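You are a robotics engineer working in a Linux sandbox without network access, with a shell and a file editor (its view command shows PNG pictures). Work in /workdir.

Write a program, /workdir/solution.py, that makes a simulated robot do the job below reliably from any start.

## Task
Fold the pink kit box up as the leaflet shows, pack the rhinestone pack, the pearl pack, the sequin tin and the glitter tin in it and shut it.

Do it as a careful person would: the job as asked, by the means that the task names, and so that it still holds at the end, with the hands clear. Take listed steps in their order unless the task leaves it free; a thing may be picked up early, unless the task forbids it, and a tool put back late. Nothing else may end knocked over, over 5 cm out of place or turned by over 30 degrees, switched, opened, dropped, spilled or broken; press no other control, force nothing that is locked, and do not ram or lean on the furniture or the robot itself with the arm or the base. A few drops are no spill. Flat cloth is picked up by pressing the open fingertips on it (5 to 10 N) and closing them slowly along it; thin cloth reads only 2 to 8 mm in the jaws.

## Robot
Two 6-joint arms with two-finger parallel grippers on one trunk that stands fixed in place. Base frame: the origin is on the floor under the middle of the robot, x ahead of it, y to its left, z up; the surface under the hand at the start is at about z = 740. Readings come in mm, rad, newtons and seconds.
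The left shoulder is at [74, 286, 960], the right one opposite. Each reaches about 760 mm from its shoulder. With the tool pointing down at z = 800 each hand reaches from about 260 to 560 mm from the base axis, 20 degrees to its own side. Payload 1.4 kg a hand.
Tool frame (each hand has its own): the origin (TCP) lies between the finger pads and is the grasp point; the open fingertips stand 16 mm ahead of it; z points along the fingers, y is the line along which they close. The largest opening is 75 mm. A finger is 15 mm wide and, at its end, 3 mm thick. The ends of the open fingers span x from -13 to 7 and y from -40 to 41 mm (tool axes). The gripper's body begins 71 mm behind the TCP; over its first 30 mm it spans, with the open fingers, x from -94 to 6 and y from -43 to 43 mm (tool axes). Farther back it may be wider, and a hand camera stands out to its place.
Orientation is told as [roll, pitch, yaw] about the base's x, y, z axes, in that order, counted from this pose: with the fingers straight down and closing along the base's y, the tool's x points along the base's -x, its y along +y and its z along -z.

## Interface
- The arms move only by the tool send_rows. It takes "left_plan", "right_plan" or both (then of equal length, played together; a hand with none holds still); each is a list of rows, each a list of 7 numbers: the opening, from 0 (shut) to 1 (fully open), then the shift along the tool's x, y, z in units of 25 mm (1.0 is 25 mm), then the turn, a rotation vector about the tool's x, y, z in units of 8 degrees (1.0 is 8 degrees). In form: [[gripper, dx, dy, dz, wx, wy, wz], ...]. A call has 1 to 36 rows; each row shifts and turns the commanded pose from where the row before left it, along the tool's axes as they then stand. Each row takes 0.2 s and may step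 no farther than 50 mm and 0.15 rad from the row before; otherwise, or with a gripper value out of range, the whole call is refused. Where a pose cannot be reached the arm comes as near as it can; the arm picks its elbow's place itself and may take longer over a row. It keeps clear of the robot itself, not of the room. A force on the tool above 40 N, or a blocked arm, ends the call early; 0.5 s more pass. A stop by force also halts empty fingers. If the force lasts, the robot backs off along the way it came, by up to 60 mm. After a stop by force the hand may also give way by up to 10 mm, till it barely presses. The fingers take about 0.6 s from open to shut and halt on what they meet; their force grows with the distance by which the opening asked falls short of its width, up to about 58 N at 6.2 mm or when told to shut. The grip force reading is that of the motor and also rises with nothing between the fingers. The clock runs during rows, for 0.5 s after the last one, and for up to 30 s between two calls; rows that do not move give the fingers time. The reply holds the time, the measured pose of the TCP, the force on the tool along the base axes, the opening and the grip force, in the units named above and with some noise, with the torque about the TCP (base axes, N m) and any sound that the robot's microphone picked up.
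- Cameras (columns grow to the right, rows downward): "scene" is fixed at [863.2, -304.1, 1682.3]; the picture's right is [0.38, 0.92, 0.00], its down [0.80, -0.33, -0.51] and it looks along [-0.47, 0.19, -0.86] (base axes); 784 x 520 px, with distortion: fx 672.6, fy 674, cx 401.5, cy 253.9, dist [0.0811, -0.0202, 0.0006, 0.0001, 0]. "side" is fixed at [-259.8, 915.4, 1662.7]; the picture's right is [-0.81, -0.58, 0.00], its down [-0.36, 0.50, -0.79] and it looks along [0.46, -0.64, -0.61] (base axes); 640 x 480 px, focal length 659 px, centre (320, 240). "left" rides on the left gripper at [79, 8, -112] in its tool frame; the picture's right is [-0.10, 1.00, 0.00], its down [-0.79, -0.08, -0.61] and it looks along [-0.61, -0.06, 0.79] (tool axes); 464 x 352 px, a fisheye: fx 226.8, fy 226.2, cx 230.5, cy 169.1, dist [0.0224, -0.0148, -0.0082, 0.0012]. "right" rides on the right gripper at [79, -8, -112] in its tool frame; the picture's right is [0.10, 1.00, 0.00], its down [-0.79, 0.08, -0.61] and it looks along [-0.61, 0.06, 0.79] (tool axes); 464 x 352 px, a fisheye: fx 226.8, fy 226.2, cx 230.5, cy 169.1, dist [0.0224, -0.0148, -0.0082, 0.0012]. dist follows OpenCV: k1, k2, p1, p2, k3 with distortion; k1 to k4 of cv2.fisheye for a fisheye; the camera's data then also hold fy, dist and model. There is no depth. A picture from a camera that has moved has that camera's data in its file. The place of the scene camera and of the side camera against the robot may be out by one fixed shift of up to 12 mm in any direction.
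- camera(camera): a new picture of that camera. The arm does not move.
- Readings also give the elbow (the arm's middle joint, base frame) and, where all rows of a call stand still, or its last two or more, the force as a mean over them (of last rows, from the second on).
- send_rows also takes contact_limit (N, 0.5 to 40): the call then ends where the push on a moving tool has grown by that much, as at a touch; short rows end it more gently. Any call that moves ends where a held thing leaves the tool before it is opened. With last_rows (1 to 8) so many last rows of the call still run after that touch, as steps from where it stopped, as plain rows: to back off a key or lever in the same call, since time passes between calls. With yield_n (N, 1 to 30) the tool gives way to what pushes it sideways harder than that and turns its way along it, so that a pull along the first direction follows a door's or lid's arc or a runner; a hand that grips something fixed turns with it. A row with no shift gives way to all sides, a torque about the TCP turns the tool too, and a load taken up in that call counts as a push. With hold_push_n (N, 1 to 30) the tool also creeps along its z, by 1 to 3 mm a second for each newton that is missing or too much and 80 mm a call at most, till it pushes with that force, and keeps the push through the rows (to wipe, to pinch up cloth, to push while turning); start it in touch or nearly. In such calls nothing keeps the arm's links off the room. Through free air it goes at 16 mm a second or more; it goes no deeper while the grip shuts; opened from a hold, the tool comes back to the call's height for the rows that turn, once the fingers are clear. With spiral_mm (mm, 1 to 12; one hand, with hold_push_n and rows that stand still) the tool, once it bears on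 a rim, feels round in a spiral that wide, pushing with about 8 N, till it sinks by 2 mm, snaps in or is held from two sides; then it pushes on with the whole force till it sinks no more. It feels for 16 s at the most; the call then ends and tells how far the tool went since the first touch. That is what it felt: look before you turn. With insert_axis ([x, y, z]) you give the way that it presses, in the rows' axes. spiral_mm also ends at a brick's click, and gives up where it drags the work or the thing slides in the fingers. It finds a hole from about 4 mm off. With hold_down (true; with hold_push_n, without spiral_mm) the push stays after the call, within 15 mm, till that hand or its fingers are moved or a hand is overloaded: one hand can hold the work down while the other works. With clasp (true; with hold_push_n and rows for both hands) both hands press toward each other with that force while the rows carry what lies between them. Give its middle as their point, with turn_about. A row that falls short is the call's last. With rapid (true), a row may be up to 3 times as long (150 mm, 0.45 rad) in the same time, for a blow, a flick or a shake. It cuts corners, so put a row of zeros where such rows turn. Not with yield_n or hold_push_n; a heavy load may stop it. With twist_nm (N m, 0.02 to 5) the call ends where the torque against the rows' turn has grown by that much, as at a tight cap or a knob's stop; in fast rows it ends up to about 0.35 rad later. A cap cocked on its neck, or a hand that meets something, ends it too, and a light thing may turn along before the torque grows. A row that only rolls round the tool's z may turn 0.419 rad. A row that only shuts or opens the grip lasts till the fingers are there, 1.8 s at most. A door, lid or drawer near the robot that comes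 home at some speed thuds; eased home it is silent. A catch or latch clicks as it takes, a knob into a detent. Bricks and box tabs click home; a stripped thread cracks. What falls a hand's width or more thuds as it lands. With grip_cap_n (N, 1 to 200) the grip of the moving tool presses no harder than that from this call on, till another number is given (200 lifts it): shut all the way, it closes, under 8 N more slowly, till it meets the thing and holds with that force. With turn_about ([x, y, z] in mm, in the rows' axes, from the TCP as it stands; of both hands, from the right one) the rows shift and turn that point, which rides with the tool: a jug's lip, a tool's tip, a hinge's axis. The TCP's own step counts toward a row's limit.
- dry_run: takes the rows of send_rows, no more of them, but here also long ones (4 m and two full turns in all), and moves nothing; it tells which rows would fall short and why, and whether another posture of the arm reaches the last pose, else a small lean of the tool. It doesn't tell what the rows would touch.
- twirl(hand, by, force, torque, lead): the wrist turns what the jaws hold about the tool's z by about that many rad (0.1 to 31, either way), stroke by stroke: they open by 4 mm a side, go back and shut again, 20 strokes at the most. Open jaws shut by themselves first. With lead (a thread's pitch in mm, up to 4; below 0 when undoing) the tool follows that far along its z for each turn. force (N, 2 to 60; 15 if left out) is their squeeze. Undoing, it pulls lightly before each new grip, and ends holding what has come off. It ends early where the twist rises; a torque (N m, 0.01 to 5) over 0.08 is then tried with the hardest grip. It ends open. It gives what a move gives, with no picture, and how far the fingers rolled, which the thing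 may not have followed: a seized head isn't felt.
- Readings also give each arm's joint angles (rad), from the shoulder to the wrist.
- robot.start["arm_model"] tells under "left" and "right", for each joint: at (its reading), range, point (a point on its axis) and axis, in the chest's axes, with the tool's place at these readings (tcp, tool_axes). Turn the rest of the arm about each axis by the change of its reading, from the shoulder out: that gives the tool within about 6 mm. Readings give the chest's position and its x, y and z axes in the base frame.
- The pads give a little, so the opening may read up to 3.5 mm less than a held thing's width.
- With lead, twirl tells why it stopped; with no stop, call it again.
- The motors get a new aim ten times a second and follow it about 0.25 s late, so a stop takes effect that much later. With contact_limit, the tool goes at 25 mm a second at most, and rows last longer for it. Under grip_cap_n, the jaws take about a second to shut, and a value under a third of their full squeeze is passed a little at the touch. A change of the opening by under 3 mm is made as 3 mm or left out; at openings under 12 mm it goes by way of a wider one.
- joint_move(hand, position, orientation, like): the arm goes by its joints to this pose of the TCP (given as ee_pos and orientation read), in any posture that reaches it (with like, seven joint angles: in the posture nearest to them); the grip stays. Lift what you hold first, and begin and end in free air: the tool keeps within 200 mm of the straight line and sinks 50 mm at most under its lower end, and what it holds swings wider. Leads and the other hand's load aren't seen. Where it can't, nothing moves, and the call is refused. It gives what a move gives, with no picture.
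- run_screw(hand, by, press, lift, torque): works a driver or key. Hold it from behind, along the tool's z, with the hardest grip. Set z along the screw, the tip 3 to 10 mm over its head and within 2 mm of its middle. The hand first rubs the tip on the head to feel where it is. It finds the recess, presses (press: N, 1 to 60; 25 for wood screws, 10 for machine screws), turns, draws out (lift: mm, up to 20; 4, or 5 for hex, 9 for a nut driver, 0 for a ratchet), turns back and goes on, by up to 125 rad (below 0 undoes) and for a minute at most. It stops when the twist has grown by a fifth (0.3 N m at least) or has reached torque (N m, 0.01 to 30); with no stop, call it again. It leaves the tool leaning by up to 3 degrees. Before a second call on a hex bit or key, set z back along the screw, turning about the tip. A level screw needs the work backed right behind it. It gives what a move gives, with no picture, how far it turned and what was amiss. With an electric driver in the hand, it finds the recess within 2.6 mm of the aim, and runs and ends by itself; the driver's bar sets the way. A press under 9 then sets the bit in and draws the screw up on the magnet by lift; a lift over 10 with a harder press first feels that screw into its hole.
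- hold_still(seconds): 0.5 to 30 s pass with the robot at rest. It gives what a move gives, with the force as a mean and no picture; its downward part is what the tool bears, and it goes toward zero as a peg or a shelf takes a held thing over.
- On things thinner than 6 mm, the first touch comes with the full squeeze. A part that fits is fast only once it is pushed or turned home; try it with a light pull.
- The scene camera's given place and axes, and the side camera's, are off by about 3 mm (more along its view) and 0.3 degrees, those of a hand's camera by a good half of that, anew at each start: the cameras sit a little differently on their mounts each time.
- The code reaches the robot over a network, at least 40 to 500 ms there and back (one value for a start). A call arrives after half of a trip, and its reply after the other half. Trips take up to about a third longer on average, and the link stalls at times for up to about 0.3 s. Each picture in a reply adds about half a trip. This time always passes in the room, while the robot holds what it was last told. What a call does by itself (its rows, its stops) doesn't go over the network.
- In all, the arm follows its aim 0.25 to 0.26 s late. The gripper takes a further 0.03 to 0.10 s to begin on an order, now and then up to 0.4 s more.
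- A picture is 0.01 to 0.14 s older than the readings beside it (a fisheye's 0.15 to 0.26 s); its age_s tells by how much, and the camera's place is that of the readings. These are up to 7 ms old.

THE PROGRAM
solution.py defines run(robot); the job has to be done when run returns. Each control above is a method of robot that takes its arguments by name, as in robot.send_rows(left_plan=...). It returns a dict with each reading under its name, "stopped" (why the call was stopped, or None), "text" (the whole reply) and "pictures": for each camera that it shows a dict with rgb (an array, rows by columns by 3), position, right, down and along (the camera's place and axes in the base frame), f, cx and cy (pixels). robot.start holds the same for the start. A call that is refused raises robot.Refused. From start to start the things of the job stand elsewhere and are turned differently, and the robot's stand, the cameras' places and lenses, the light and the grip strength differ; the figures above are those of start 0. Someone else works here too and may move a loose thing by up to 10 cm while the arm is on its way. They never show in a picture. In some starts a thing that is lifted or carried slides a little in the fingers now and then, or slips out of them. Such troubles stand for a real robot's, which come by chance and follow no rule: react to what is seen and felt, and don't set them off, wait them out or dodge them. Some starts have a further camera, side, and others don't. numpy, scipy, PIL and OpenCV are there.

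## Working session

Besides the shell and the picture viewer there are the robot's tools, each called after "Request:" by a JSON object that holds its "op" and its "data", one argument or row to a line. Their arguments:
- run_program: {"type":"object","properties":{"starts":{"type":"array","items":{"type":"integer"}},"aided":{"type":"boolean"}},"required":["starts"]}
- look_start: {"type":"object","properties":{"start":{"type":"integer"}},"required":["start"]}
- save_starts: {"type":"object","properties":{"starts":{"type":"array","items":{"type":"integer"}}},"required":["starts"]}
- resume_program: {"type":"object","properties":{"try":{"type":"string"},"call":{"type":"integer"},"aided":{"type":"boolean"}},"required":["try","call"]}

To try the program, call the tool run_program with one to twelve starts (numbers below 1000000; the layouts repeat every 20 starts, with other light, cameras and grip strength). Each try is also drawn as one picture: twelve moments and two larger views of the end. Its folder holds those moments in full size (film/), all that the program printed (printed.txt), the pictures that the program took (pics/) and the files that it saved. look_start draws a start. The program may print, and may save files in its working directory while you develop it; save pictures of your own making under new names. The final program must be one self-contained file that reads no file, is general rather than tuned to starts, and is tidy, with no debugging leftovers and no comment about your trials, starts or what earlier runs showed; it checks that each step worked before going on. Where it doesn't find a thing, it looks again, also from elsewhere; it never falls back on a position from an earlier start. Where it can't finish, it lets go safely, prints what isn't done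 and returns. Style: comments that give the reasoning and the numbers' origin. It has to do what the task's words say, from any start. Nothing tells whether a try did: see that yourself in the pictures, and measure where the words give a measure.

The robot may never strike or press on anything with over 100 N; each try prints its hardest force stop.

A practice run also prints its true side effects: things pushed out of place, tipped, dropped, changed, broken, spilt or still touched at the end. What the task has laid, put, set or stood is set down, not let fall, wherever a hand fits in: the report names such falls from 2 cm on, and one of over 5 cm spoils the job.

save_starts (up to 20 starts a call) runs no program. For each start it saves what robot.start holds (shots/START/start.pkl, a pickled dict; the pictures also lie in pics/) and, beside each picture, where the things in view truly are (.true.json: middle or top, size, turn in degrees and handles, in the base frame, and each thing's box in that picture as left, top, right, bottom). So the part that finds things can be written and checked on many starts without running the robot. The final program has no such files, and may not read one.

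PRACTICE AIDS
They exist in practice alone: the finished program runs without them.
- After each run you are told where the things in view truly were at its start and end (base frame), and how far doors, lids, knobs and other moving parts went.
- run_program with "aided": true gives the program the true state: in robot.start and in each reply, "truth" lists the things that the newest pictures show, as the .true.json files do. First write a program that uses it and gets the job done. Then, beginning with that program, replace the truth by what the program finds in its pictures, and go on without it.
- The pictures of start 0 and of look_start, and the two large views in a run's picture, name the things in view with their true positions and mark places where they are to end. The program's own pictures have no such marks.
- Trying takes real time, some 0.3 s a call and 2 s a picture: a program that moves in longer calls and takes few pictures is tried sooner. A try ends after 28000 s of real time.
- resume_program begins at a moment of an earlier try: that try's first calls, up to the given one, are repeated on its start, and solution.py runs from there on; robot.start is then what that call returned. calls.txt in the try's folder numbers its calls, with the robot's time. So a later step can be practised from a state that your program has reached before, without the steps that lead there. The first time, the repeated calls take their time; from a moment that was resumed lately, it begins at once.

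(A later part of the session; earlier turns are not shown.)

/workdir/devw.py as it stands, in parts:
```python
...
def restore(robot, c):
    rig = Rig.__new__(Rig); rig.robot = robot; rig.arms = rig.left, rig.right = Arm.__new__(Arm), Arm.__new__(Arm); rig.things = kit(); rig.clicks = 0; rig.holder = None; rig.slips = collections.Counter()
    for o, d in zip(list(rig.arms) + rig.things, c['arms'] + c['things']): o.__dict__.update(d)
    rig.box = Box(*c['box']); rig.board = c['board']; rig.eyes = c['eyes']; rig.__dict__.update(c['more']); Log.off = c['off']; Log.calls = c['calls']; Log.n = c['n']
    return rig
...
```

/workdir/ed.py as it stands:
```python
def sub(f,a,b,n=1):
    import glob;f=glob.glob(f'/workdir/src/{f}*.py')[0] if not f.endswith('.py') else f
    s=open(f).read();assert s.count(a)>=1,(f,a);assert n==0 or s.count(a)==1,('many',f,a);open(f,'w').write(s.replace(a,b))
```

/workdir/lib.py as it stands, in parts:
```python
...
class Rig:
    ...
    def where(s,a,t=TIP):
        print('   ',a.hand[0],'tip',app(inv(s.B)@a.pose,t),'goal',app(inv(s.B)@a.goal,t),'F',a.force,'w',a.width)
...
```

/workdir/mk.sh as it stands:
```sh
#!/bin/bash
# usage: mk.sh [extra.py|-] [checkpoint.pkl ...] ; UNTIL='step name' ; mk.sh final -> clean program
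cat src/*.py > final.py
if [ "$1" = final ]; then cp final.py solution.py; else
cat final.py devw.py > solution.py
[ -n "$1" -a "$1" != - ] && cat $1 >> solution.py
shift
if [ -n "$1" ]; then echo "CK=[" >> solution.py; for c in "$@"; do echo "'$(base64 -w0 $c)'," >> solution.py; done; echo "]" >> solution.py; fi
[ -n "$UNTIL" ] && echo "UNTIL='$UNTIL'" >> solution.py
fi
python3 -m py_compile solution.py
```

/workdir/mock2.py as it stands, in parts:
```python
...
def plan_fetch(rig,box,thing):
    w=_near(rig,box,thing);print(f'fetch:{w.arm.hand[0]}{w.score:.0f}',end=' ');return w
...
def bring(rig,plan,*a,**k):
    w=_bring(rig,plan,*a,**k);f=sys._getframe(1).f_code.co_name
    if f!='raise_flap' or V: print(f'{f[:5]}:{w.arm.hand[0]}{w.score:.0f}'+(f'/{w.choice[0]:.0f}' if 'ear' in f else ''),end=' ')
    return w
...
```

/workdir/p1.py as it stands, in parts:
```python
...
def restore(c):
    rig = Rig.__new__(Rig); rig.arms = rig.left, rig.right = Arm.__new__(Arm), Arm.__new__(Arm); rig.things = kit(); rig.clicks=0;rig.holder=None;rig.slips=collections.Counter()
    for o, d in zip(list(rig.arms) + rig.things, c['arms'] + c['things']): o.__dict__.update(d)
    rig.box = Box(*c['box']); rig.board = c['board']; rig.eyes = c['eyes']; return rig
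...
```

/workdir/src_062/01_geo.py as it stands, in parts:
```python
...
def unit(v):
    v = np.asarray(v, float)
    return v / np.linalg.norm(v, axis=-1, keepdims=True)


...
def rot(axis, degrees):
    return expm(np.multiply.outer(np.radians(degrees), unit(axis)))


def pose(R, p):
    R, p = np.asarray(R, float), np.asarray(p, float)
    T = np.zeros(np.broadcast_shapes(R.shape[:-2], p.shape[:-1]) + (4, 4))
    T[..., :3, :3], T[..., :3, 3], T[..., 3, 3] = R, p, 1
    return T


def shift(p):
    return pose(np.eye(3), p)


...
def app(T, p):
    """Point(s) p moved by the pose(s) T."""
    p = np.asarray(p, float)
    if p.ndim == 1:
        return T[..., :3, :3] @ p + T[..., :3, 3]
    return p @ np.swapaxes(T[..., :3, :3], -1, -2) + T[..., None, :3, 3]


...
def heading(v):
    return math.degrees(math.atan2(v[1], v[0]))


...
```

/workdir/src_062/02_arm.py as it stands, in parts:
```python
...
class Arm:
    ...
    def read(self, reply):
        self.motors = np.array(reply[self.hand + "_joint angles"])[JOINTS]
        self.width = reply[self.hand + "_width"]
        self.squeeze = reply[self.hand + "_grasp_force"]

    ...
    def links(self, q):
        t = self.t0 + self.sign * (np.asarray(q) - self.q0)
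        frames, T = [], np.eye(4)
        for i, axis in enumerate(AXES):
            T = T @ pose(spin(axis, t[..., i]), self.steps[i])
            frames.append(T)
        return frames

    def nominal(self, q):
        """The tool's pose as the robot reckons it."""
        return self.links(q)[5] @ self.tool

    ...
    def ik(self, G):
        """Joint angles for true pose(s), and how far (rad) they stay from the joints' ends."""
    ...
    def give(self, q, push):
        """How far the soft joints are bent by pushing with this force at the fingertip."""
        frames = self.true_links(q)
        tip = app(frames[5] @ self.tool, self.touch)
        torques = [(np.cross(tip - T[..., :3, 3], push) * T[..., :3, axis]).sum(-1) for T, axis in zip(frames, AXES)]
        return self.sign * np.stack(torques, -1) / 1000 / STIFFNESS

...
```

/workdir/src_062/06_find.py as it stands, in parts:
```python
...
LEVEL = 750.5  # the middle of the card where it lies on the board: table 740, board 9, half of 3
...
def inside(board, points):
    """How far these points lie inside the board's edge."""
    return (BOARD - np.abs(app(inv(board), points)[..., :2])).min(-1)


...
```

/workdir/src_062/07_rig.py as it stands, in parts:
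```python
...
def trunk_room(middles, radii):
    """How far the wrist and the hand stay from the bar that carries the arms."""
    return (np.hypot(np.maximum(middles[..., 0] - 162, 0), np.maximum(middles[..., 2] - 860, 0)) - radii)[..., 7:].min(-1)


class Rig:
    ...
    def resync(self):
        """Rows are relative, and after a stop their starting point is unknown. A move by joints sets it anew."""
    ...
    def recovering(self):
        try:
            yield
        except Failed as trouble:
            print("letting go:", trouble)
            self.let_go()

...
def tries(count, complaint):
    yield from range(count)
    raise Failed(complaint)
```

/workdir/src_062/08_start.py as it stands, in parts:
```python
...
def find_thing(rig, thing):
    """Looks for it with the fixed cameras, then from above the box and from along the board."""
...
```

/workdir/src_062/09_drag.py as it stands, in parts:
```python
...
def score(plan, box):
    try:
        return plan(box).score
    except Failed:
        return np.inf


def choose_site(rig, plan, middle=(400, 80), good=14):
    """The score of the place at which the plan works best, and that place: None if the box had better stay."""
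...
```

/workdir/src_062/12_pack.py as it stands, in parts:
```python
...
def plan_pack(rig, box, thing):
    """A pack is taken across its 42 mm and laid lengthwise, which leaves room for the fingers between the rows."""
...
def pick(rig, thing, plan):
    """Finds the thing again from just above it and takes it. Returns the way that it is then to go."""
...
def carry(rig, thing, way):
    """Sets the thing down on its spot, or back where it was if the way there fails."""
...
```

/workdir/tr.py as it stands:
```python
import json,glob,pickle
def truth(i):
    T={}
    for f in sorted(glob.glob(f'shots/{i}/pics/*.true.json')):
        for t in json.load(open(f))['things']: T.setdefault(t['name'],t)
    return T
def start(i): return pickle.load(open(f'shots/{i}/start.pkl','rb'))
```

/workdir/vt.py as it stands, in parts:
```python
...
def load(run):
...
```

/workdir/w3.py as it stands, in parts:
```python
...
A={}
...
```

```bash
cd /workdir && cat > w5.py <<'E'
__name__='x';exec(open('w3.py').read())
G=np.array([shift([d[4],0,0])@d[1] for d in D]);W=np.array([d[3] for d in D]);side=np.array([A[d[0]].side for d in D])
Q=np.array([A[d[0]].ik(g)[0] for d,g in zip(D,G)])
L=np.array([[T for T in A[d[0]].links(q)] for d,q in zip(D,Q)])
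ok=np.abs(G[:,1,3])<400
G,W,side,L,Q=G[ok],W[ok],side[ok],L[ok],Q[ok]
def sd(m,x):
    dx,dz=m[...,0]-x[1],np.maximum(m[...,2]-x[0],x[2]-m[...,2])
    return np.hypot(np.maximum(dx,0),np.maximum(dz,0))+np.minimum(np.maximum(dx,dz),0)
def edge(a,b,n=7): return np.linspace(a,b,n)
def pts(x):
    x0,x1,y,z0,z1=x[3:8]
    c=np.array([[a,b,c] for a in (x0,x1) for b in (-y,y) for c in (z0,z1)])
    return np.vstack([edge(c[i],c[j]) for i in range(8) for j in range(i) if bin(i^j).count('1')==1])
def parts(x):
    cam=app(G,x[9:12]*[1,0,1])+(G[:,:3,1]*(side*x[10])[:,None])
    return np.stack([sd(app(G,pts(x)),x).min(1)-x[8],sd(cam,x)-x[12],sd(app(G,x[13:16]*[1,0,1]),x)-x[16],sd(app(G,x[17:20]*[1,0,1]),x)-x[20]],1)
rnd=np.random.default_rng(0);res=[]
for t in range(25):
    x0=np.r_[852,150,rnd.choice([600,780,810]),-88,0,52,-75,-50,28,84,6,-121,33,-13,0,0,25,-42,0,-120,45]+rnd.normal(0,6,21)
    f=least_squares(lambda x:np.r_[parts(x).min(1),(x[1]-150)*.1,(x-x0)*.01],x0,loss='soft_l1',max_nfev=60);res.append(f)
for f in sorted(res,key=lambda f:f.cost)[:3]:
    p=parts(f.x);c=p.min(1);print(round(f.cost),f.x.round().astype(int).tolist(),np.percentile(c,[0,2,10,50,90,98,100]).round(1),np.bincount(p.argmin(1)))
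f=min(res,key=lambda f:f.cost);p=parts(f.x);c=p.min(1)
for i in np.argsort(-abs(c))[:24]:
    print(f'{c[i]:.0f}',p[i].round(),G[i,:3,3].round(),'xh',round(heading(G[i,:3,0])),'z',G[i,:3,2].round(2),side[i],W[i],'wrist',L[i,4,:3,3].round(),L[i,3,:3,3].round())
E
time python3 w5.py
```

```text
Counter({"the arm would meet the robot's body": 489, 'the arm would meet the other arm': 207, 'every row is in reach': 4})
536 [850, 145, 802, -89, 3, 57, -65, -47, 25, 84, 8, -122, 37, -11, 2, -2, 14, -84, -5, -74, 50] [-19.3  -8.   -2.3   0.    2.1   8.2  23.2] [329  87   0   5]
536 [850, 145, 802, -89, 3, 58, -65, -47, 24, 84, 8, -122, 36, -7, 8, -3, 26, -83, 0, -74, 50] [-19.3  -8.   -2.3   0.    2.1   8.2  23.2] [329  87   0   5]
536 [850, 145, 802, -89, 3, 57, -65, -47, 25, 85, 8, -122, 37, -13, 12, 1, 21, -84, -7, -74, 51] [-19.3  -8.   -2.3   0.    2.    8.2  23.2] [329  87   0   5]
23 [29. 23. 56. 93.] [204. 237. 800.] xh -179 z [ 0.03 -0.34 -0.94] 1 75 wrist [242. 294. 958.] [ 239.  294. 1031.]
-19 [-19. 116.  58.  16.] [ 219. -389.  800.] xh 70 z [-0.25  0.43 -0.87] -1 0 wrist [ 247. -500.  929.] [ 272. -527.  993.]
19 [19. 83. 54. 86.] [ 206. -209.  800.] xh -119 z [-0.5  -0.06 -0.87] -1 75 wrist [ 309. -162.  930.] [ 339. -145.  995.]
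18 [18. 33. 56. 89.] [ 204. -331.  800.] xh -169 z [ 0.06 -0.16 -0.98] -1 0 wrist [ 237. -295.  965.] [ 232. -295. 1039.]
-17 [-17. 150.  54. -17.] [ 219. -263.  850.] xh -48 z [ 0.07 -0.5  -0.87] -1 75 wrist [ 181. -151.  975.] [ 199. -130. 1044.]
17 [17. 78. 53. 91.] [ 204. -346.  800.] xh 128 z [-0.47  0.16 -0.87] -1 45 wrist [ 307. -404.  925.] [ 341. -418.  989.]
14 [ 14. 105.  51.  54.] [ 208. -339.  800.] xh -94 z [-0.47 -0.16 -0.87] -1 45 wrist [ 290. -270.  934.] [ 326. -265.  999.]
13 [13. 58. 51. 81.] [ 189. -149.  765.] xh 121 z [-0.64  0.09 -0.77] -1 75 wrist [ 315. -197.  872.] [ 355. -181.  932.]
-13 [  3. -13.  93.  64.] [ 243. -335.  765.] xh -122 z [ 0.34  0.37 -0.87] -1 0 wrist [ 207. -364.  931.] [ 194. -358. 1003.]
13 [13. 66. 53. 75.] [193. 114. 765.] xh -113 z [-0.63 -0.14 -0.77] 1 0 wrist [313. 173. 873.] [349. 155. 935.]
-13 [-13. 117.  91.  15.] [ 254. -380.  800.] xh 63 z [ 0.14  0.48 -0.87] -1 0 wrist [ 212. -494.  922.] [ 227. -512.  993.]
11 [11. 49. 52. 79.] [ 194. -315.  765.] xh -117 z [-0.57  0.3  -0.77] -1 0 wrist [ 308. -326.  893.] [ 353. -331.  951.]
-11 [-11.   6.  47.  68.] [184. 392. 765.] xh -156 z [-0.03 -0.17 -0.98] 1 75 wrist [228. 439. 925.] [236. 445. 998.]
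-11 [ -2. -11.  95.  44.] [ 247. -390.  765.] xh -111 z [ 0.48  0.43 -0.77] -1 75 wrist [ 180. -429.  919.] [ 180. -428.  993.]
9 [  9. 107.  52.  78.] [203.  54. 850.] xh -141 z [-0.22 -0.6  -0.77] 1 45 wrist [268. 176. 952.] [ 258.  182. 1025.]
-8 [23. -8. 77. 96.] [ 219. -312.  765.] xh 163 z [ 0.12  0.13 -0.98] -1 45 wrist [ 242. -347.  932.] [ 236. -345. 1006.]
-8 [ 1. -8. 70. 78.] [ 213. -128.  765.] xh -147 z [ 0.15 -0.09 -0.98] 1 0 wrist [225. -89. 932.] [ 221.  -79. 1005.]
-8 [20. -8. 71. 94.] [212. 327. 765.] xh -165 z [ 0.06  0.16 -0.98] 1 75 wrist [245. 311. 933.] [ 240.  311. 1007.]
-8 [-8. 80. 72. 28.] [ 232. -395.  800.] xh 81 z [ 0.  0. -1.] -1 45 wrist [ 225. -439.  966.] [ 225. -439. 1040.]
8 [ 8. 57. 34. 86.] [ 182. -244.  800.] xh -169 z [-0.32 -0.38 -0.87] -1 0 wrist [ 275. -172.  926.] [ 305. -154.  991.]
-7 [ 0. -7. 81. 72.] [ 226. -335.  765.] xh 134 z [ 0.23  0.25 -0.94] -1 75 wrist [ 218. -409.  920.] [ 215. -407.  994.]
7 [ 7. 91. 49. 43.] [ 195. -341.  765.] xh 87 z [-0.64  0.08 -0.77] -1 75 wrist [ 299. -397.  890.] [ 342. -415.  947.]
7 [  7. 138.  52.  45.] [ 209. -386.  850.] xh -99 z [-0.29 -0.57 -0.77] -1 75 wrist [ 262. -257.  950.] [ 296. -250. 1015.]
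6 [ 6. 12. 75. 82.] [ 225. -238.  800.] xh -148 z [ 0.32 -0.12 -0.94] -1 45 wrist [ 208. -195.  966.] [ 197. -203. 1038.]
real	0m27.667s
user	0m20.014s
sys	0m7.647s
```

```bash
cd /workdir && cat > w6.py <<'E'
__name__='x';exec(open('w3.py').read())
G=np.array([shift([d[4],0,0])@d[1] for d in D])
def clear(x):
    B=np.array([[a, b, x[0], x[1]] for a in (x[2], (x[2]+x[3])/2, x[3]) for b in (-x[4], 0, x[4])] + [[84, 0, -122, x[5]]])
    m=app(G,B[:,:3]);return (np.hypot(np.maximum(m[...,0]-146,0),np.maximum(m[...,2]-x[6],0))-B[:,3]).min(1)
ok=np.abs(G[:,1,3])<380
f=least_squares(lambda x:clear(x)[ok],[-56,31,-88,2,53,42,851],loss='soft_l1');print(f.x.round(1))
for x in (f.x,):
    c=clear(x);print(np.percentile(c,[0,2,10,50,90,95,98,100]).round(1))
    for i in np.argsort(-c)[:14]:print(c[i].round(),G[i,:3,3].round(),'xh',round(heading(G[i,:3,0])),'z',G[i,:3,2].round(2))
E
python3 w6.py; cat q3.py
```

```text
Counter({"the arm would meet the robot's body": 489, 'the arm would meet the other arm': 207, 'every row is in reach': 4})
[-56.3  30.7 -84.8  -1.8  52.1  35.9 850. ]
[-35.9 -29.5  -6.9  -0.2   4.    6.9  10.3  26.3]
26.0 [204. 237. 800.] xh -179 z [ 0.03 -0.34 -0.94]
23.0 [ 206. -209.  800.] xh -119 z [-0.5  -0.06 -0.87]
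20.0 [ 204. -346.  800.] xh 128 z [-0.47  0.16 -0.87]
17.0 [ 208. -339.  800.] xh -94 z [-0.47 -0.16 -0.87]
17.0 [ 189. -149.  765.] xh 121 z [-0.64  0.09 -0.77]
16.0 [193. 114. 765.] xh -113 z [-0.63 -0.14 -0.77]
16.0 [ 204. -331.  800.] xh -169 z [ 0.06 -0.16 -0.98]
14.0 [ 194. -315.  765.] xh -117 z [-0.57  0.3  -0.77]
12.0 [297.  60. 765.] xh 4 z [ 0.46  0.21 -0.87]
12.0 [203.  54. 850.] xh -141 z [-0.22 -0.6  -0.77]
10.0 [ 189. -121.  765.] xh 124 z [-0.57  0.29 -0.77]
10.0 [ 195. -341.  765.] xh 87 z [-0.64  0.08 -0.77]
9.0 [ 195. -202.  765.] xh 99 z [-0.58  0.28 -0.77]
9.0 [ 209. -386.  850.] xh -99 z [-0.29 -0.57 -0.77]
exec(open('p1.py').read().split('def plan_press')[0])
import time
for f in ['050_start24/ck_1028','049_start1/ck_902']:
    rig=restore(pickle.load(open(f'runs/{f}.pkl','rb')))
    for a in rig.arms: a.q_goal=a.q0
    for t in rig.things:
        if t.in_box is None: t.T=None
    for t,yaw in ((rig.things[3],0),(rig.things[0],20)):
        keep=t.T,t.in_box;t.in_box=None
        print(f,t.name,'board',rig.board[:2,3].round(),round(heading(rig.board[:3,0])))
        for x in range(780,150,-50):
            s=f'{x} '
            for y in range(150,-560,-70):
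                p=np.array([x,y,758.]);
                if inside(rig.board,p)<-20: p[2]=749
                t.T=pose(rot(Z,yaw),p)
                if rig.box.room(p[None],np.array([35]))<0: s+='    B    ';continue
                a=score(lambda b:plan_pack(rig,b,t),rig.box);b=score(lambda b:plan_fetch(rig,b,t),rig.box) if a>40 else 0
                s+=f'{min(a,999):3.0f}/{min(b,999):<3.0f}  '.replace('999',' - ')
            print(s)
        t.T,t.in_box=keep
```

```bash
cd /workdir && cat > w6.py <<'E'
__name__='x';exec(open('w3.py').read())
G=np.array([shift([d[4],0,0])@d[1] for d in D])
def balls(x): return np.array([[a, b, x[0], x[1]] for a in (x[2], (x[2]+x[3])/2, x[3]) for b in (-x[4], 0, x[4])] + [[84, 0, -122, x[5]]]+[[x[7],s*x[8],x[9],x[10]] for s in (1,-1)]+[[x[11],0,x[12],x[13]]])
def clear(x):
    B=balls(x)
    m=app(G,B[:,:3]);return (np.hypot(np.maximum(m[...,0]-146,0),np.maximum(m[...,2]-x[6],0))-B[:,3]).min(1)
ok=np.abs(G[:,1,3])<380
x0=np.array([-56,31,-85,-2,52,36,850,-3,40,5,22,45,-80,36.])
def res(x):
    c=clear(x)[ok];return np.r_[np.where(c>0,c,c*.35),(x-x0)*.1]
f=least_squares(res,x0,loss='soft_l1',f_scale=6);print(f.x.round(1))
for x in (f.x,):
    c=clear(x);print(np.percentile(c,[0,2,10,50,90,95,98,100]).round(1))
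    for i in np.argsort(-c)[:8]:print(c[i].round(),G[i,:3,3].round(),'xh',round(heading(G[i,:3,0])),'z',G[i,:3,2].round(2))
    for i in np.argsort(c)[:14]:print(c[i].round(),G[i,:3,3].round(),'xh',round(heading(G[i,:3,0])),'z',G[i,:3,2].round(2))
E
python3 w6.py
```

```text
Counter({"the arm would meet the robot's body": 489, 'the arm would meet the other arm': 207, 'every row is in reach': 4})
[-5.930e+01  3.460e+01 -8.430e+01 -4.300e+00  4.940e+01  3.920e+01
  8.486e+02  1.300e+01  6.060e+01  1.860e+01  1.000e-01  7.500e+01
 -4.930e+01  5.000e-01]
[-39.2 -31.   -8.8  -1.    0.7   1.8   3.4   8.1]
8.0 [297.  60. 765.] xh 4 z [ 0.46  0.21 -0.87]
5.0 [ 243. -411.  765.] xh 123 z [ 0.13 -0.63 -0.77]
5.0 [ 248. -289.  800.] xh 108 z [ 0.31 -0.39 -0.87]
5.0 [290. 378. 765.] xh -118 z [ 0.53 -0.37 -0.77]
5.0 [ 297. -377.  800.] xh 141 z [ 0.43 -0.25 -0.87]
5.0 [ 209. -386.  850.] xh -99 z [-0.29 -0.57 -0.77]
4.0 [ 271. -146.  765.] xh 130 z [ 0.25 -0.23 -0.94]
4.0 [219. 161. 850.] xh -117 z [ 0.2  -0.46 -0.87]
-39.0 [202. 402. 765.] xh 162 z [ 0.07 -0.64 -0.77]
-39.0 [ 185. -448.  765.] xh 168 z [ 0.29  0.57 -0.77]
-39.0 [ 239. -412.  800.] xh -138 z [ 0.62  0.18 -0.77]
-35.0 [219. 445. 800.] xh -64 z [ 0.21 -0.45 -0.87]
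-35.0 [ 161. -418.  765.] xh 159 z [ 0.12  0.63 -0.77]
-35.0 [216. 449. 765.] xh -54 z [-0.14 -0.11 -0.98]
-34.0 [ 237. -437.  765.] xh 53 z [ 0.  0. -1.]
-34.0 [ 245. -420.  765.] xh -107 z [ 0.59  0.27 -0.77]
-33.0 [ 218. -442.  765.] xh -151 z [ 0.34 -0.02 -0.94]
-31.0 [205. 444. 765.] xh -66 z [-0.34  0.04 -0.94]
-31.0 [261. 445. 765.] xh -50 z [ 0.48  0.15 -0.87]
-30.0 [ 253. -450.  765.] xh 55 z [ 0.27 -0.21 -0.94]
-29.0 [ 171. -419.  765.] xh 137 z [-0.17 -0.01 -0.98]
-28.0 [ 261. -450.  800.] xh 53 z [ 0.39 -0.31 -0.87]
```

```bash
cd /workdir && python3 - <<'E'
from ed import sub
sub('07','''def trunk_room(middles, radii):
    """How far the wrist and the hand stay from the bar that carries the arms."""
    return (np.hypot(np.maximum(middles[..., 0] - 162, 0), np.maximum(middles[..., 2] - 860, 0)) - radii)[..., 7:].min(-1)
''','''def trunk_room(middles, radii):
    """How far these balls stay from the bar that carries the arms."""
    return (np.linalg.norm(np.maximum(np.abs(middles) - [146, 400, 849], 0), axis=-1) - radii).min(-1)
''')
sub('07','''AIM = unit(''','''# The hull round a hand that the robot keeps off its trunk, as dry_run tells it: place in tool axes, radius.
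GUARD = np.array([[x, y, -59, 35] for x in (-84, -44, -4) for y in (-49, 0, 49)]
                 + [[84, 0, -122, 39], [62, 0, -62, 18], [0, 47, 8, 21], [0, -47, 8, 21]])
AIM = unit(''')
sub('07','''        self.slips = ''','''        self.caution = 3  # mm that are added to the guard; more after each move that it has cut short
        self.slips = ''')
sub('07','''            if trouble:
                self.resync()''','''            if trouble:
                self.caution += 5 * ("robot's body" in trouble)
                self.resync()''')
sub('07','''    def room(self, arm, middles, radii):
        """How far these balls stay from the robot's trunk and shoulder, the leaflet and the table."""
        x, y, z''','''    def room(self, arm, q, balls, push=0):
        """How far the arm stays from the robot's trunk and shoulder, the leaflet and the table."""
        middles, radii = balls
        # The robot checks the command, and to push, the command lies beyond the hand.
        guard = trunk_room(app(arm.nominal(q + arm.give(q, -push * Z)), GUARD[:, :3]), GUARD[:, 3] + self.caution)
        x, y, z''')
sub('07','''np.min([trunk_room(middles, radii), shoulder''','''np.min([guard, trunk_room(middles[..., 7:, :], radii[7:]), shoulder''')
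sub('07','''        middles, radii = arm.balls(q, width)
        # The robot checks the command against its trunk, and to push, the command lies beyond the hand.
        commanded = trunk_room(*arm.balls(q + arm.give(q, -push * Z), width, nominal=True)) - 5
        room = np.minimum(self.room(arm, middles, radii), commanded).min(1)
''','''        middles, radii = arm.balls(q, width)
        room = self.room(arm, q, (middles, radii), push).min(1)
''')
sub('07','self.room(arm, *balls), self.card_room','self.room(arm, q, balls), self.card_room')
sub('08','rig.room(arm, *arm.balls(q, 75))','rig.room(arm, q, arm.balls(q, 75))')
E
sed -i 's/rig.clicks=0;rig.holder=None;/rig.clicks=0;rig.holder=None;rig.caution=3;/' p1.py
sed -i 's/rig.clicks = 0; rig.holder = None;/rig.clicks = 0; rig.holder = None; rig.caution = 3;/' devw.py
grep -n "\.room(\|flap_is_in" mock2.py mock3.py devw.py | cut -c1-200
cat > q3.py <<'E'
exec(open('p1.py').read().split('def plan_press')[0])
import time
for f in ['062_start52/ck_851']:
    rig=restore(pickle.load(open(f'runs/{f}.pkl','rb')))
    rig.box.T=pose(rot(Z,1),[352,24,LEVEL])
    for a in rig.arms: a.q_goal=a.q0
    t=rig.things[1];print('as it was',score(lambda b:plan_pack(rig,b,t),rig.box),score(lambda b:plan_fetch(rig,b,t),rig.box))
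    for t in rig.things:
        if t.in_box is None: t.T=None
    for t,yaw in ((rig.things[3],0),(rig.things[1],-25),(rig.things[1],20),(rig.things[1],65),(rig.things[1],110)):
        keep=t.T,t.in_box;t.in_box=None
        print(f,t.name,yaw,'board',rig.board[:2,3].round(),round(heading(rig.board[:3,0])))
        for x in (250,225,200,180):
            s=f'{x} '
            for y in range(-30,-420,-70):
                p=np.array([x,y,758.]);
                if inside(rig.board,p)<-20: p[2]=749
                t.T=pose(rot(Z,yaw),p)
                if rig.box.room(p[None],np.array([35]))<0: s+='    B    ';continue
                a=score(lambda b:plan_pack(rig,b,t),rig.box);b=score(lambda b:plan_fetch(rig,b,t),rig.box) if a>30 else 0
                s+=f'{min(a,999):3.0f}/{min(b,999):<3.0f}  '.replace('999',' - ')
            print(s)
        t.T,t.in_box=keep
E
time python3 q3.py
```

```text
mock2.py:38:flap_is_in=lambda box:True
as it was inf 26.263046246284635
062_start52/ck_851 glitter tin 0 board [322.  85.] 0
250     B      1/0      2/0      3/0      3/0      4/0    
225  - / -     7/0      5/0     21/0     23/0     41/38   
200  - / -    - /28    24/0     - /25    - /26    - /45   
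180  - / -    - / -    - / -    - / -    - / -    - / -   
062_start52/ck_851 pearl pack -25 board [322.  85.] 0
250     B      3/0      3/0      3/0      3/0     17/0    
225  - / -    58/28    47/22    40/19    41/18    69/35   
200  - / -    - /37    - /35    - /35    - /36    - /55   
180  - / -    - / -    - / -    - / -    - / -    - / -   
062_start52/ck_851 pearl pack 20 board [322.  85.] 0
250     B     -2/0      2/0      3/0      3/0     17/0    
225  - /64    35/18    - /17    - /17    - /21    - /41   
200  - / -    - / -    - /36    - /35    - /36    - /54   
180  - / -    - / -    - /123   - / -    - / -    - / -   
062_start52/ck_851 pearl pack 65 board [322.  85.] 0
250     B     14/0     10/0     10/0     10/0     24/0    
225  - / -    10/0     - /18    - /18    - /19    - /38   
200  - / -    - /28    - /25    - /26    - /27    - /46   
180  - / -    - / -    - / -    - / -    - / -    - / -   
062_start52/ck_851 pearl pack 110 board [322.  85.] 0
250     B     14/0      1/0     15/0     11/0     24/0    
225  59/55    17/0      4/0     - /19    - /20    - /35   
200  - / -    - / -    23/0     - /26    - /27    - /45   
180  - / -    - / -    - /114   - / -    - / -    - / -   
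real	0m50.814s
user	0m47.755s
sys	0m3.032s
```

```bash
cd /workdir && python3 - <<'E'
from ed import sub
sub('12','''    for _ in tries(8, f"the {name} is not packed"):
        with rig.recovering():
            find_thing(rig, thing)
            if choose_site(rig, plan, (380, 30), 25)[0] > 70 and score(fetch, rig.box) < score(plan, rig.box):
                carry(rig, thing, pick(rig, thing, fetch))
                continue
            bring(rig, plan, (380, 30), 25)
''','''    for tried in tries(8, f"the {name} is not packed"):
        with rig.recovering():
            find_thing(rig, thing)
            direct = choose_site(rig, plan, HANDY, 25)[0]
            if direct > 45 + 30 * tried and choose_site(rig, fetch, HANDY, 45)[0] + 15 < direct:
                bring(rig, fetch, HANDY, 45)
                carry(rig, thing, pick(rig, thing, fetch))
                continue
            bring(rig, plan, HANDY, 25)
''')
sub('12','''PAD = ''','''HANDY = (380, 30)  # where both arms reach into the box
PAD = ''')
E
cat mock2.py | cut -c1-260
```

```text
"""Kinematic dry run of src/: looks are no-ops, the arms follow perfectly.  usage: mock2.py starts [seed]"""
import sys,glob,os,time,io,contextlib,traceback
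os.environ['OMP_NUM_THREADS']=os.environ['OPENBLAS_NUM_THREADS']='1'
exec(compile(''.join(open(f).read() for f in sorted(glob.glob('src/*.py'))),'final.py','exec'))
open('final.py','w').write(''.join(open(f).read() for f in sorted(glob.glob('src/*.py'))))
from tr import *
V=os.environ.get('V');seed=int(sys.argv[2]) if len(sys.argv)>2 else 0
class Robot:
    class Refused(Exception): pass
    def __init__(s,n): s.start=start(n);s.last=dict(s.start);s.t=0;s.pics=0;s.worst={}
    def reply(s): return s.last|dict(stopped=None,text='')
    def send_rows(s,**k):
        s.t+=.8
        for a in s.rig.arms:
            if (p:=k.get(a.hand+'_plan')):
                assert 1<=len(p)<=36 and np.isfinite(p).all()
                s.last[a.hand+'_joint angles']=list(np.insert(a.sent[0]-a.backlash*a.way,2,0));s.last[a.hand+'_width']=75*p[-1][0] or 40*(sys._getframe(3).f_code.co_name=='pick');s.last[a.hand+'_grasp_force']=10;n=len(p)
                want=a.nominal(np.clip(a.sent[0]+(LAG-a.backlash)*a.way+a.give(*a.sent[:2]),a.limits[:,0]+.02,a.limits[:,1]-.02))
                if gap(a.command,want)[0]>2: note('CLIPPED',a.hand,np.round(gap(a.command,want),2),sys._getframe(3).f_code.co_name)
        s.t+=.2*n;L,R=s.rig.arms;c=s.rig.mutual(L,L.sent[0],L.sent[2],R.sent[0],R.sent[2])
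        if c<8: note('CLOSE',round(c),sys._getframe(3).f_code.co_name)
        return s.reply()
    def hold_still(s,seconds): s.t+=seconds+.3;return s.reply()
def note(*x): print(*x)
def get_ready(rig):
    T=truth(N);b=T['pink kit box'];bd=T['teal project board'];rig.robot.rig=rig;rng=np.random.default_rng(seed*100+N)
    M=shift(np.r_[rng.uniform(-12,12,2),0]*(seed>0))
    rig.box=Box(M@pose(rot(Z,b['yaw']),b['centre'][:2]+[750.5]));rig.board=M@pose(rot(Z,(bd['yaw']+180)%180-90),bd['centre'][:2]+[750.5])
    for a in rig.arms: a.set_errors(ERROR_MEAN+ERROR_SPREAD*rng.normal(size=36)*.6*(seed>0))
    for t in rig.things: t.T=M@pose(rot(Z,T[t.name]['yaw']),T[t.name]['centre'])
    rig.park(*rig.arms)
def view(rig,c): rig.robot.pics+=1;rig.robot.t+=.8*(c not in rig.eyes)+.4
def look(rig,views=(),*d,only=None): rig.fixed_views();return []
Rig.view,Rig.look=view,look;Thing.find=lambda *a:True
_drag,_bring,_fold,_near=drag,bring,Pinch.fold,plan_fetch
def plan_fetch(rig,box,thing):
    w=_near(rig,box,thing);print(f'fetch:{w.arm.hand[0]}{w.score:.0f}',end=' ');return w
flap_is_in=lambda box:True
_seat=Roll.seat
def seat(s): _seat(s);s.rig.clicks=2
Roll.seat=seat
def drag(rig,T): print('drag(%d,%d,%d)'%(*T[:2,3],heading(T[:3,0])),end=' ');_drag(rig,T)
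def bring(rig,plan,*a,**k):
    w=_bring(rig,plan,*a,**k);f=sys._getframe(1).f_code.co_name
    if f!='raise_flap' or V: print(f'{f[:5]}:{w.arm.hand[0]}{w.score:.0f}'+(f'/{w.choice[0]:.0f}' if 'ear' in f else ''),end=' ')
    return w
def fold(p,*a): print(p.arm.hand[0]+'%.0f'%plan_pinch(p.rig,p.rig.box,p.name).score,end=' ');_fold(p,*a)
Pinch.fold=fold;STEPS=STEPS[:int(os.environ.get('U',99))];STEPS[0]=(STEPS[0][0],get_ready)
for N in (range(20) if sys.argv[1]=='all' else map(int,sys.argv[1].split(','))):
    r=Robot(N);out=io.StringIO();t0=time.time()
    try:
        with contextlib.redirect_stdout(out): run(r)
    except Exception: print(''.join(traceback.format_exc().split('\n',3)[3:])[-1100:])
    L=[l.split('Done:')[0] if 'Done:' in l else l for l in out.getvalue().split('\n')];L=[l for i,l in enumerate(L) if l and l not in L[:i]]
    print(N,f'[{r.t:.0f}s {r.pics}p cpu {time.time()-t0:.0f}]','| '.join(L)[:int(os.environ.get('W',700))],flush=True)
```

```bash
cd /workdir && sed -i '/^flap_is_in=lambda/d' mock2.py && (python3 mock2.py 11,7,12 1 > mock_a.txt 2>&1 &) ; python3 mock2.py 3,14,9 1 > mock_b.txt 2>&1; sleep 20; cat mock_a.txt mock_b.txt
```

```text
11 [1450s 192p cpu 174] l0 l3 l5 l3 drag(375,187,0) l0 l0 l5 l3 | fold_:l20/2 drag(330,157,0) fold_:l20/11 drag(345,172,0) fold_:r28/12 fold_:r21/9 | raise:r6 | __ini:r12 | l0 l0 l5 l3 | l3 l7 l9 l4 | l0 l11 l9 l6 l3 | drag(315,7,0) pack:r30 | pack:r5 | pack:r4 | fetch:r39 drag(390,-112,0) pack:r51 | shut:l0 
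7 [1388s 172p cpu 42] l1 l5 l7 l4 drag(372,100,0) l3 l5 l6 l4 | fold_:l24/9 fold_:l16/3 fold_:r26/12 fold_:r25/11 | raise:r0 | __ini:r3 | l0 l0 l6 l4 | l3 l4 l6 l4 | l2 l13 l9 l5 l8 | pack:r4 | pack:r8 | pack:r12 | shut:l9 
3 [1466s 186p cpu 58] l0 l4 l6 l4 drag(384,202,0) l0 l4 l7 l5 l5 | fold_:l6/2 drag(354,201,0) fold_:l27/15 fold_:l15/2 fold_:r21/9 | raise:r0 | __ini:r3 | l0 l0 l6 l4 | l0 l1 l7 l5 | drag(386,97,10) l0 l14 l12 l7 l4 | pack:r1 | pack:r3 | pack:l1 | pack:r10 | shut:l5 
14 [1490s 187p cpu 100] l0 l3 l5 l3 drag(387,87,0) l0 l1 l6 l4 l4 | fold_:l12/4 drag(357,87,0) fold_:l25/12 drag(387,87,0) fold_:r8/2 fold_:r34/16 | raise:r0 | __ini:r3 | l0 l0 l5 l3 | drag(402,72,10) l0 l15 l5 l3 | pack:r2 | pack:r6 | pack:l3 | pack:r10 | shut:l5 
9 [1413s 177p cpu 56] l4 l4 l5 l3 l0 l7 l9 l3 | fold_:l26/10 fold_:l15/7 drag(396,93,0) fold_:r11/2 fold_:r22/13 | raise:r1 | __ini:r3 | l0 l0 l5 l3 | l3 l15 l8 l4 l8 | pack:r13 | pack:r5 | pack:l6 | pack:r7 | drag(396,78,0) shut:l10 
```

```bash
cd /workdir && sleep 30; cat mock_a.txt | tail -1; ./mk.sh
```

```text
7 [1388s 172p cpu 42] l1 l5 l7 l4 drag(372,100,0) l3 l5 l6 l4 | fold_:l24/9 fold_:l16/3 fold_:r26/12 fold_:r25/11 | raise:r0 | __ini:r3 | l0 l0 l6 l4 | l3 l4 l6 l4 | l2 l13 l9 l5 l8 | pack:r4 | pack:r8 | pack:r12 | shut:l9 
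```

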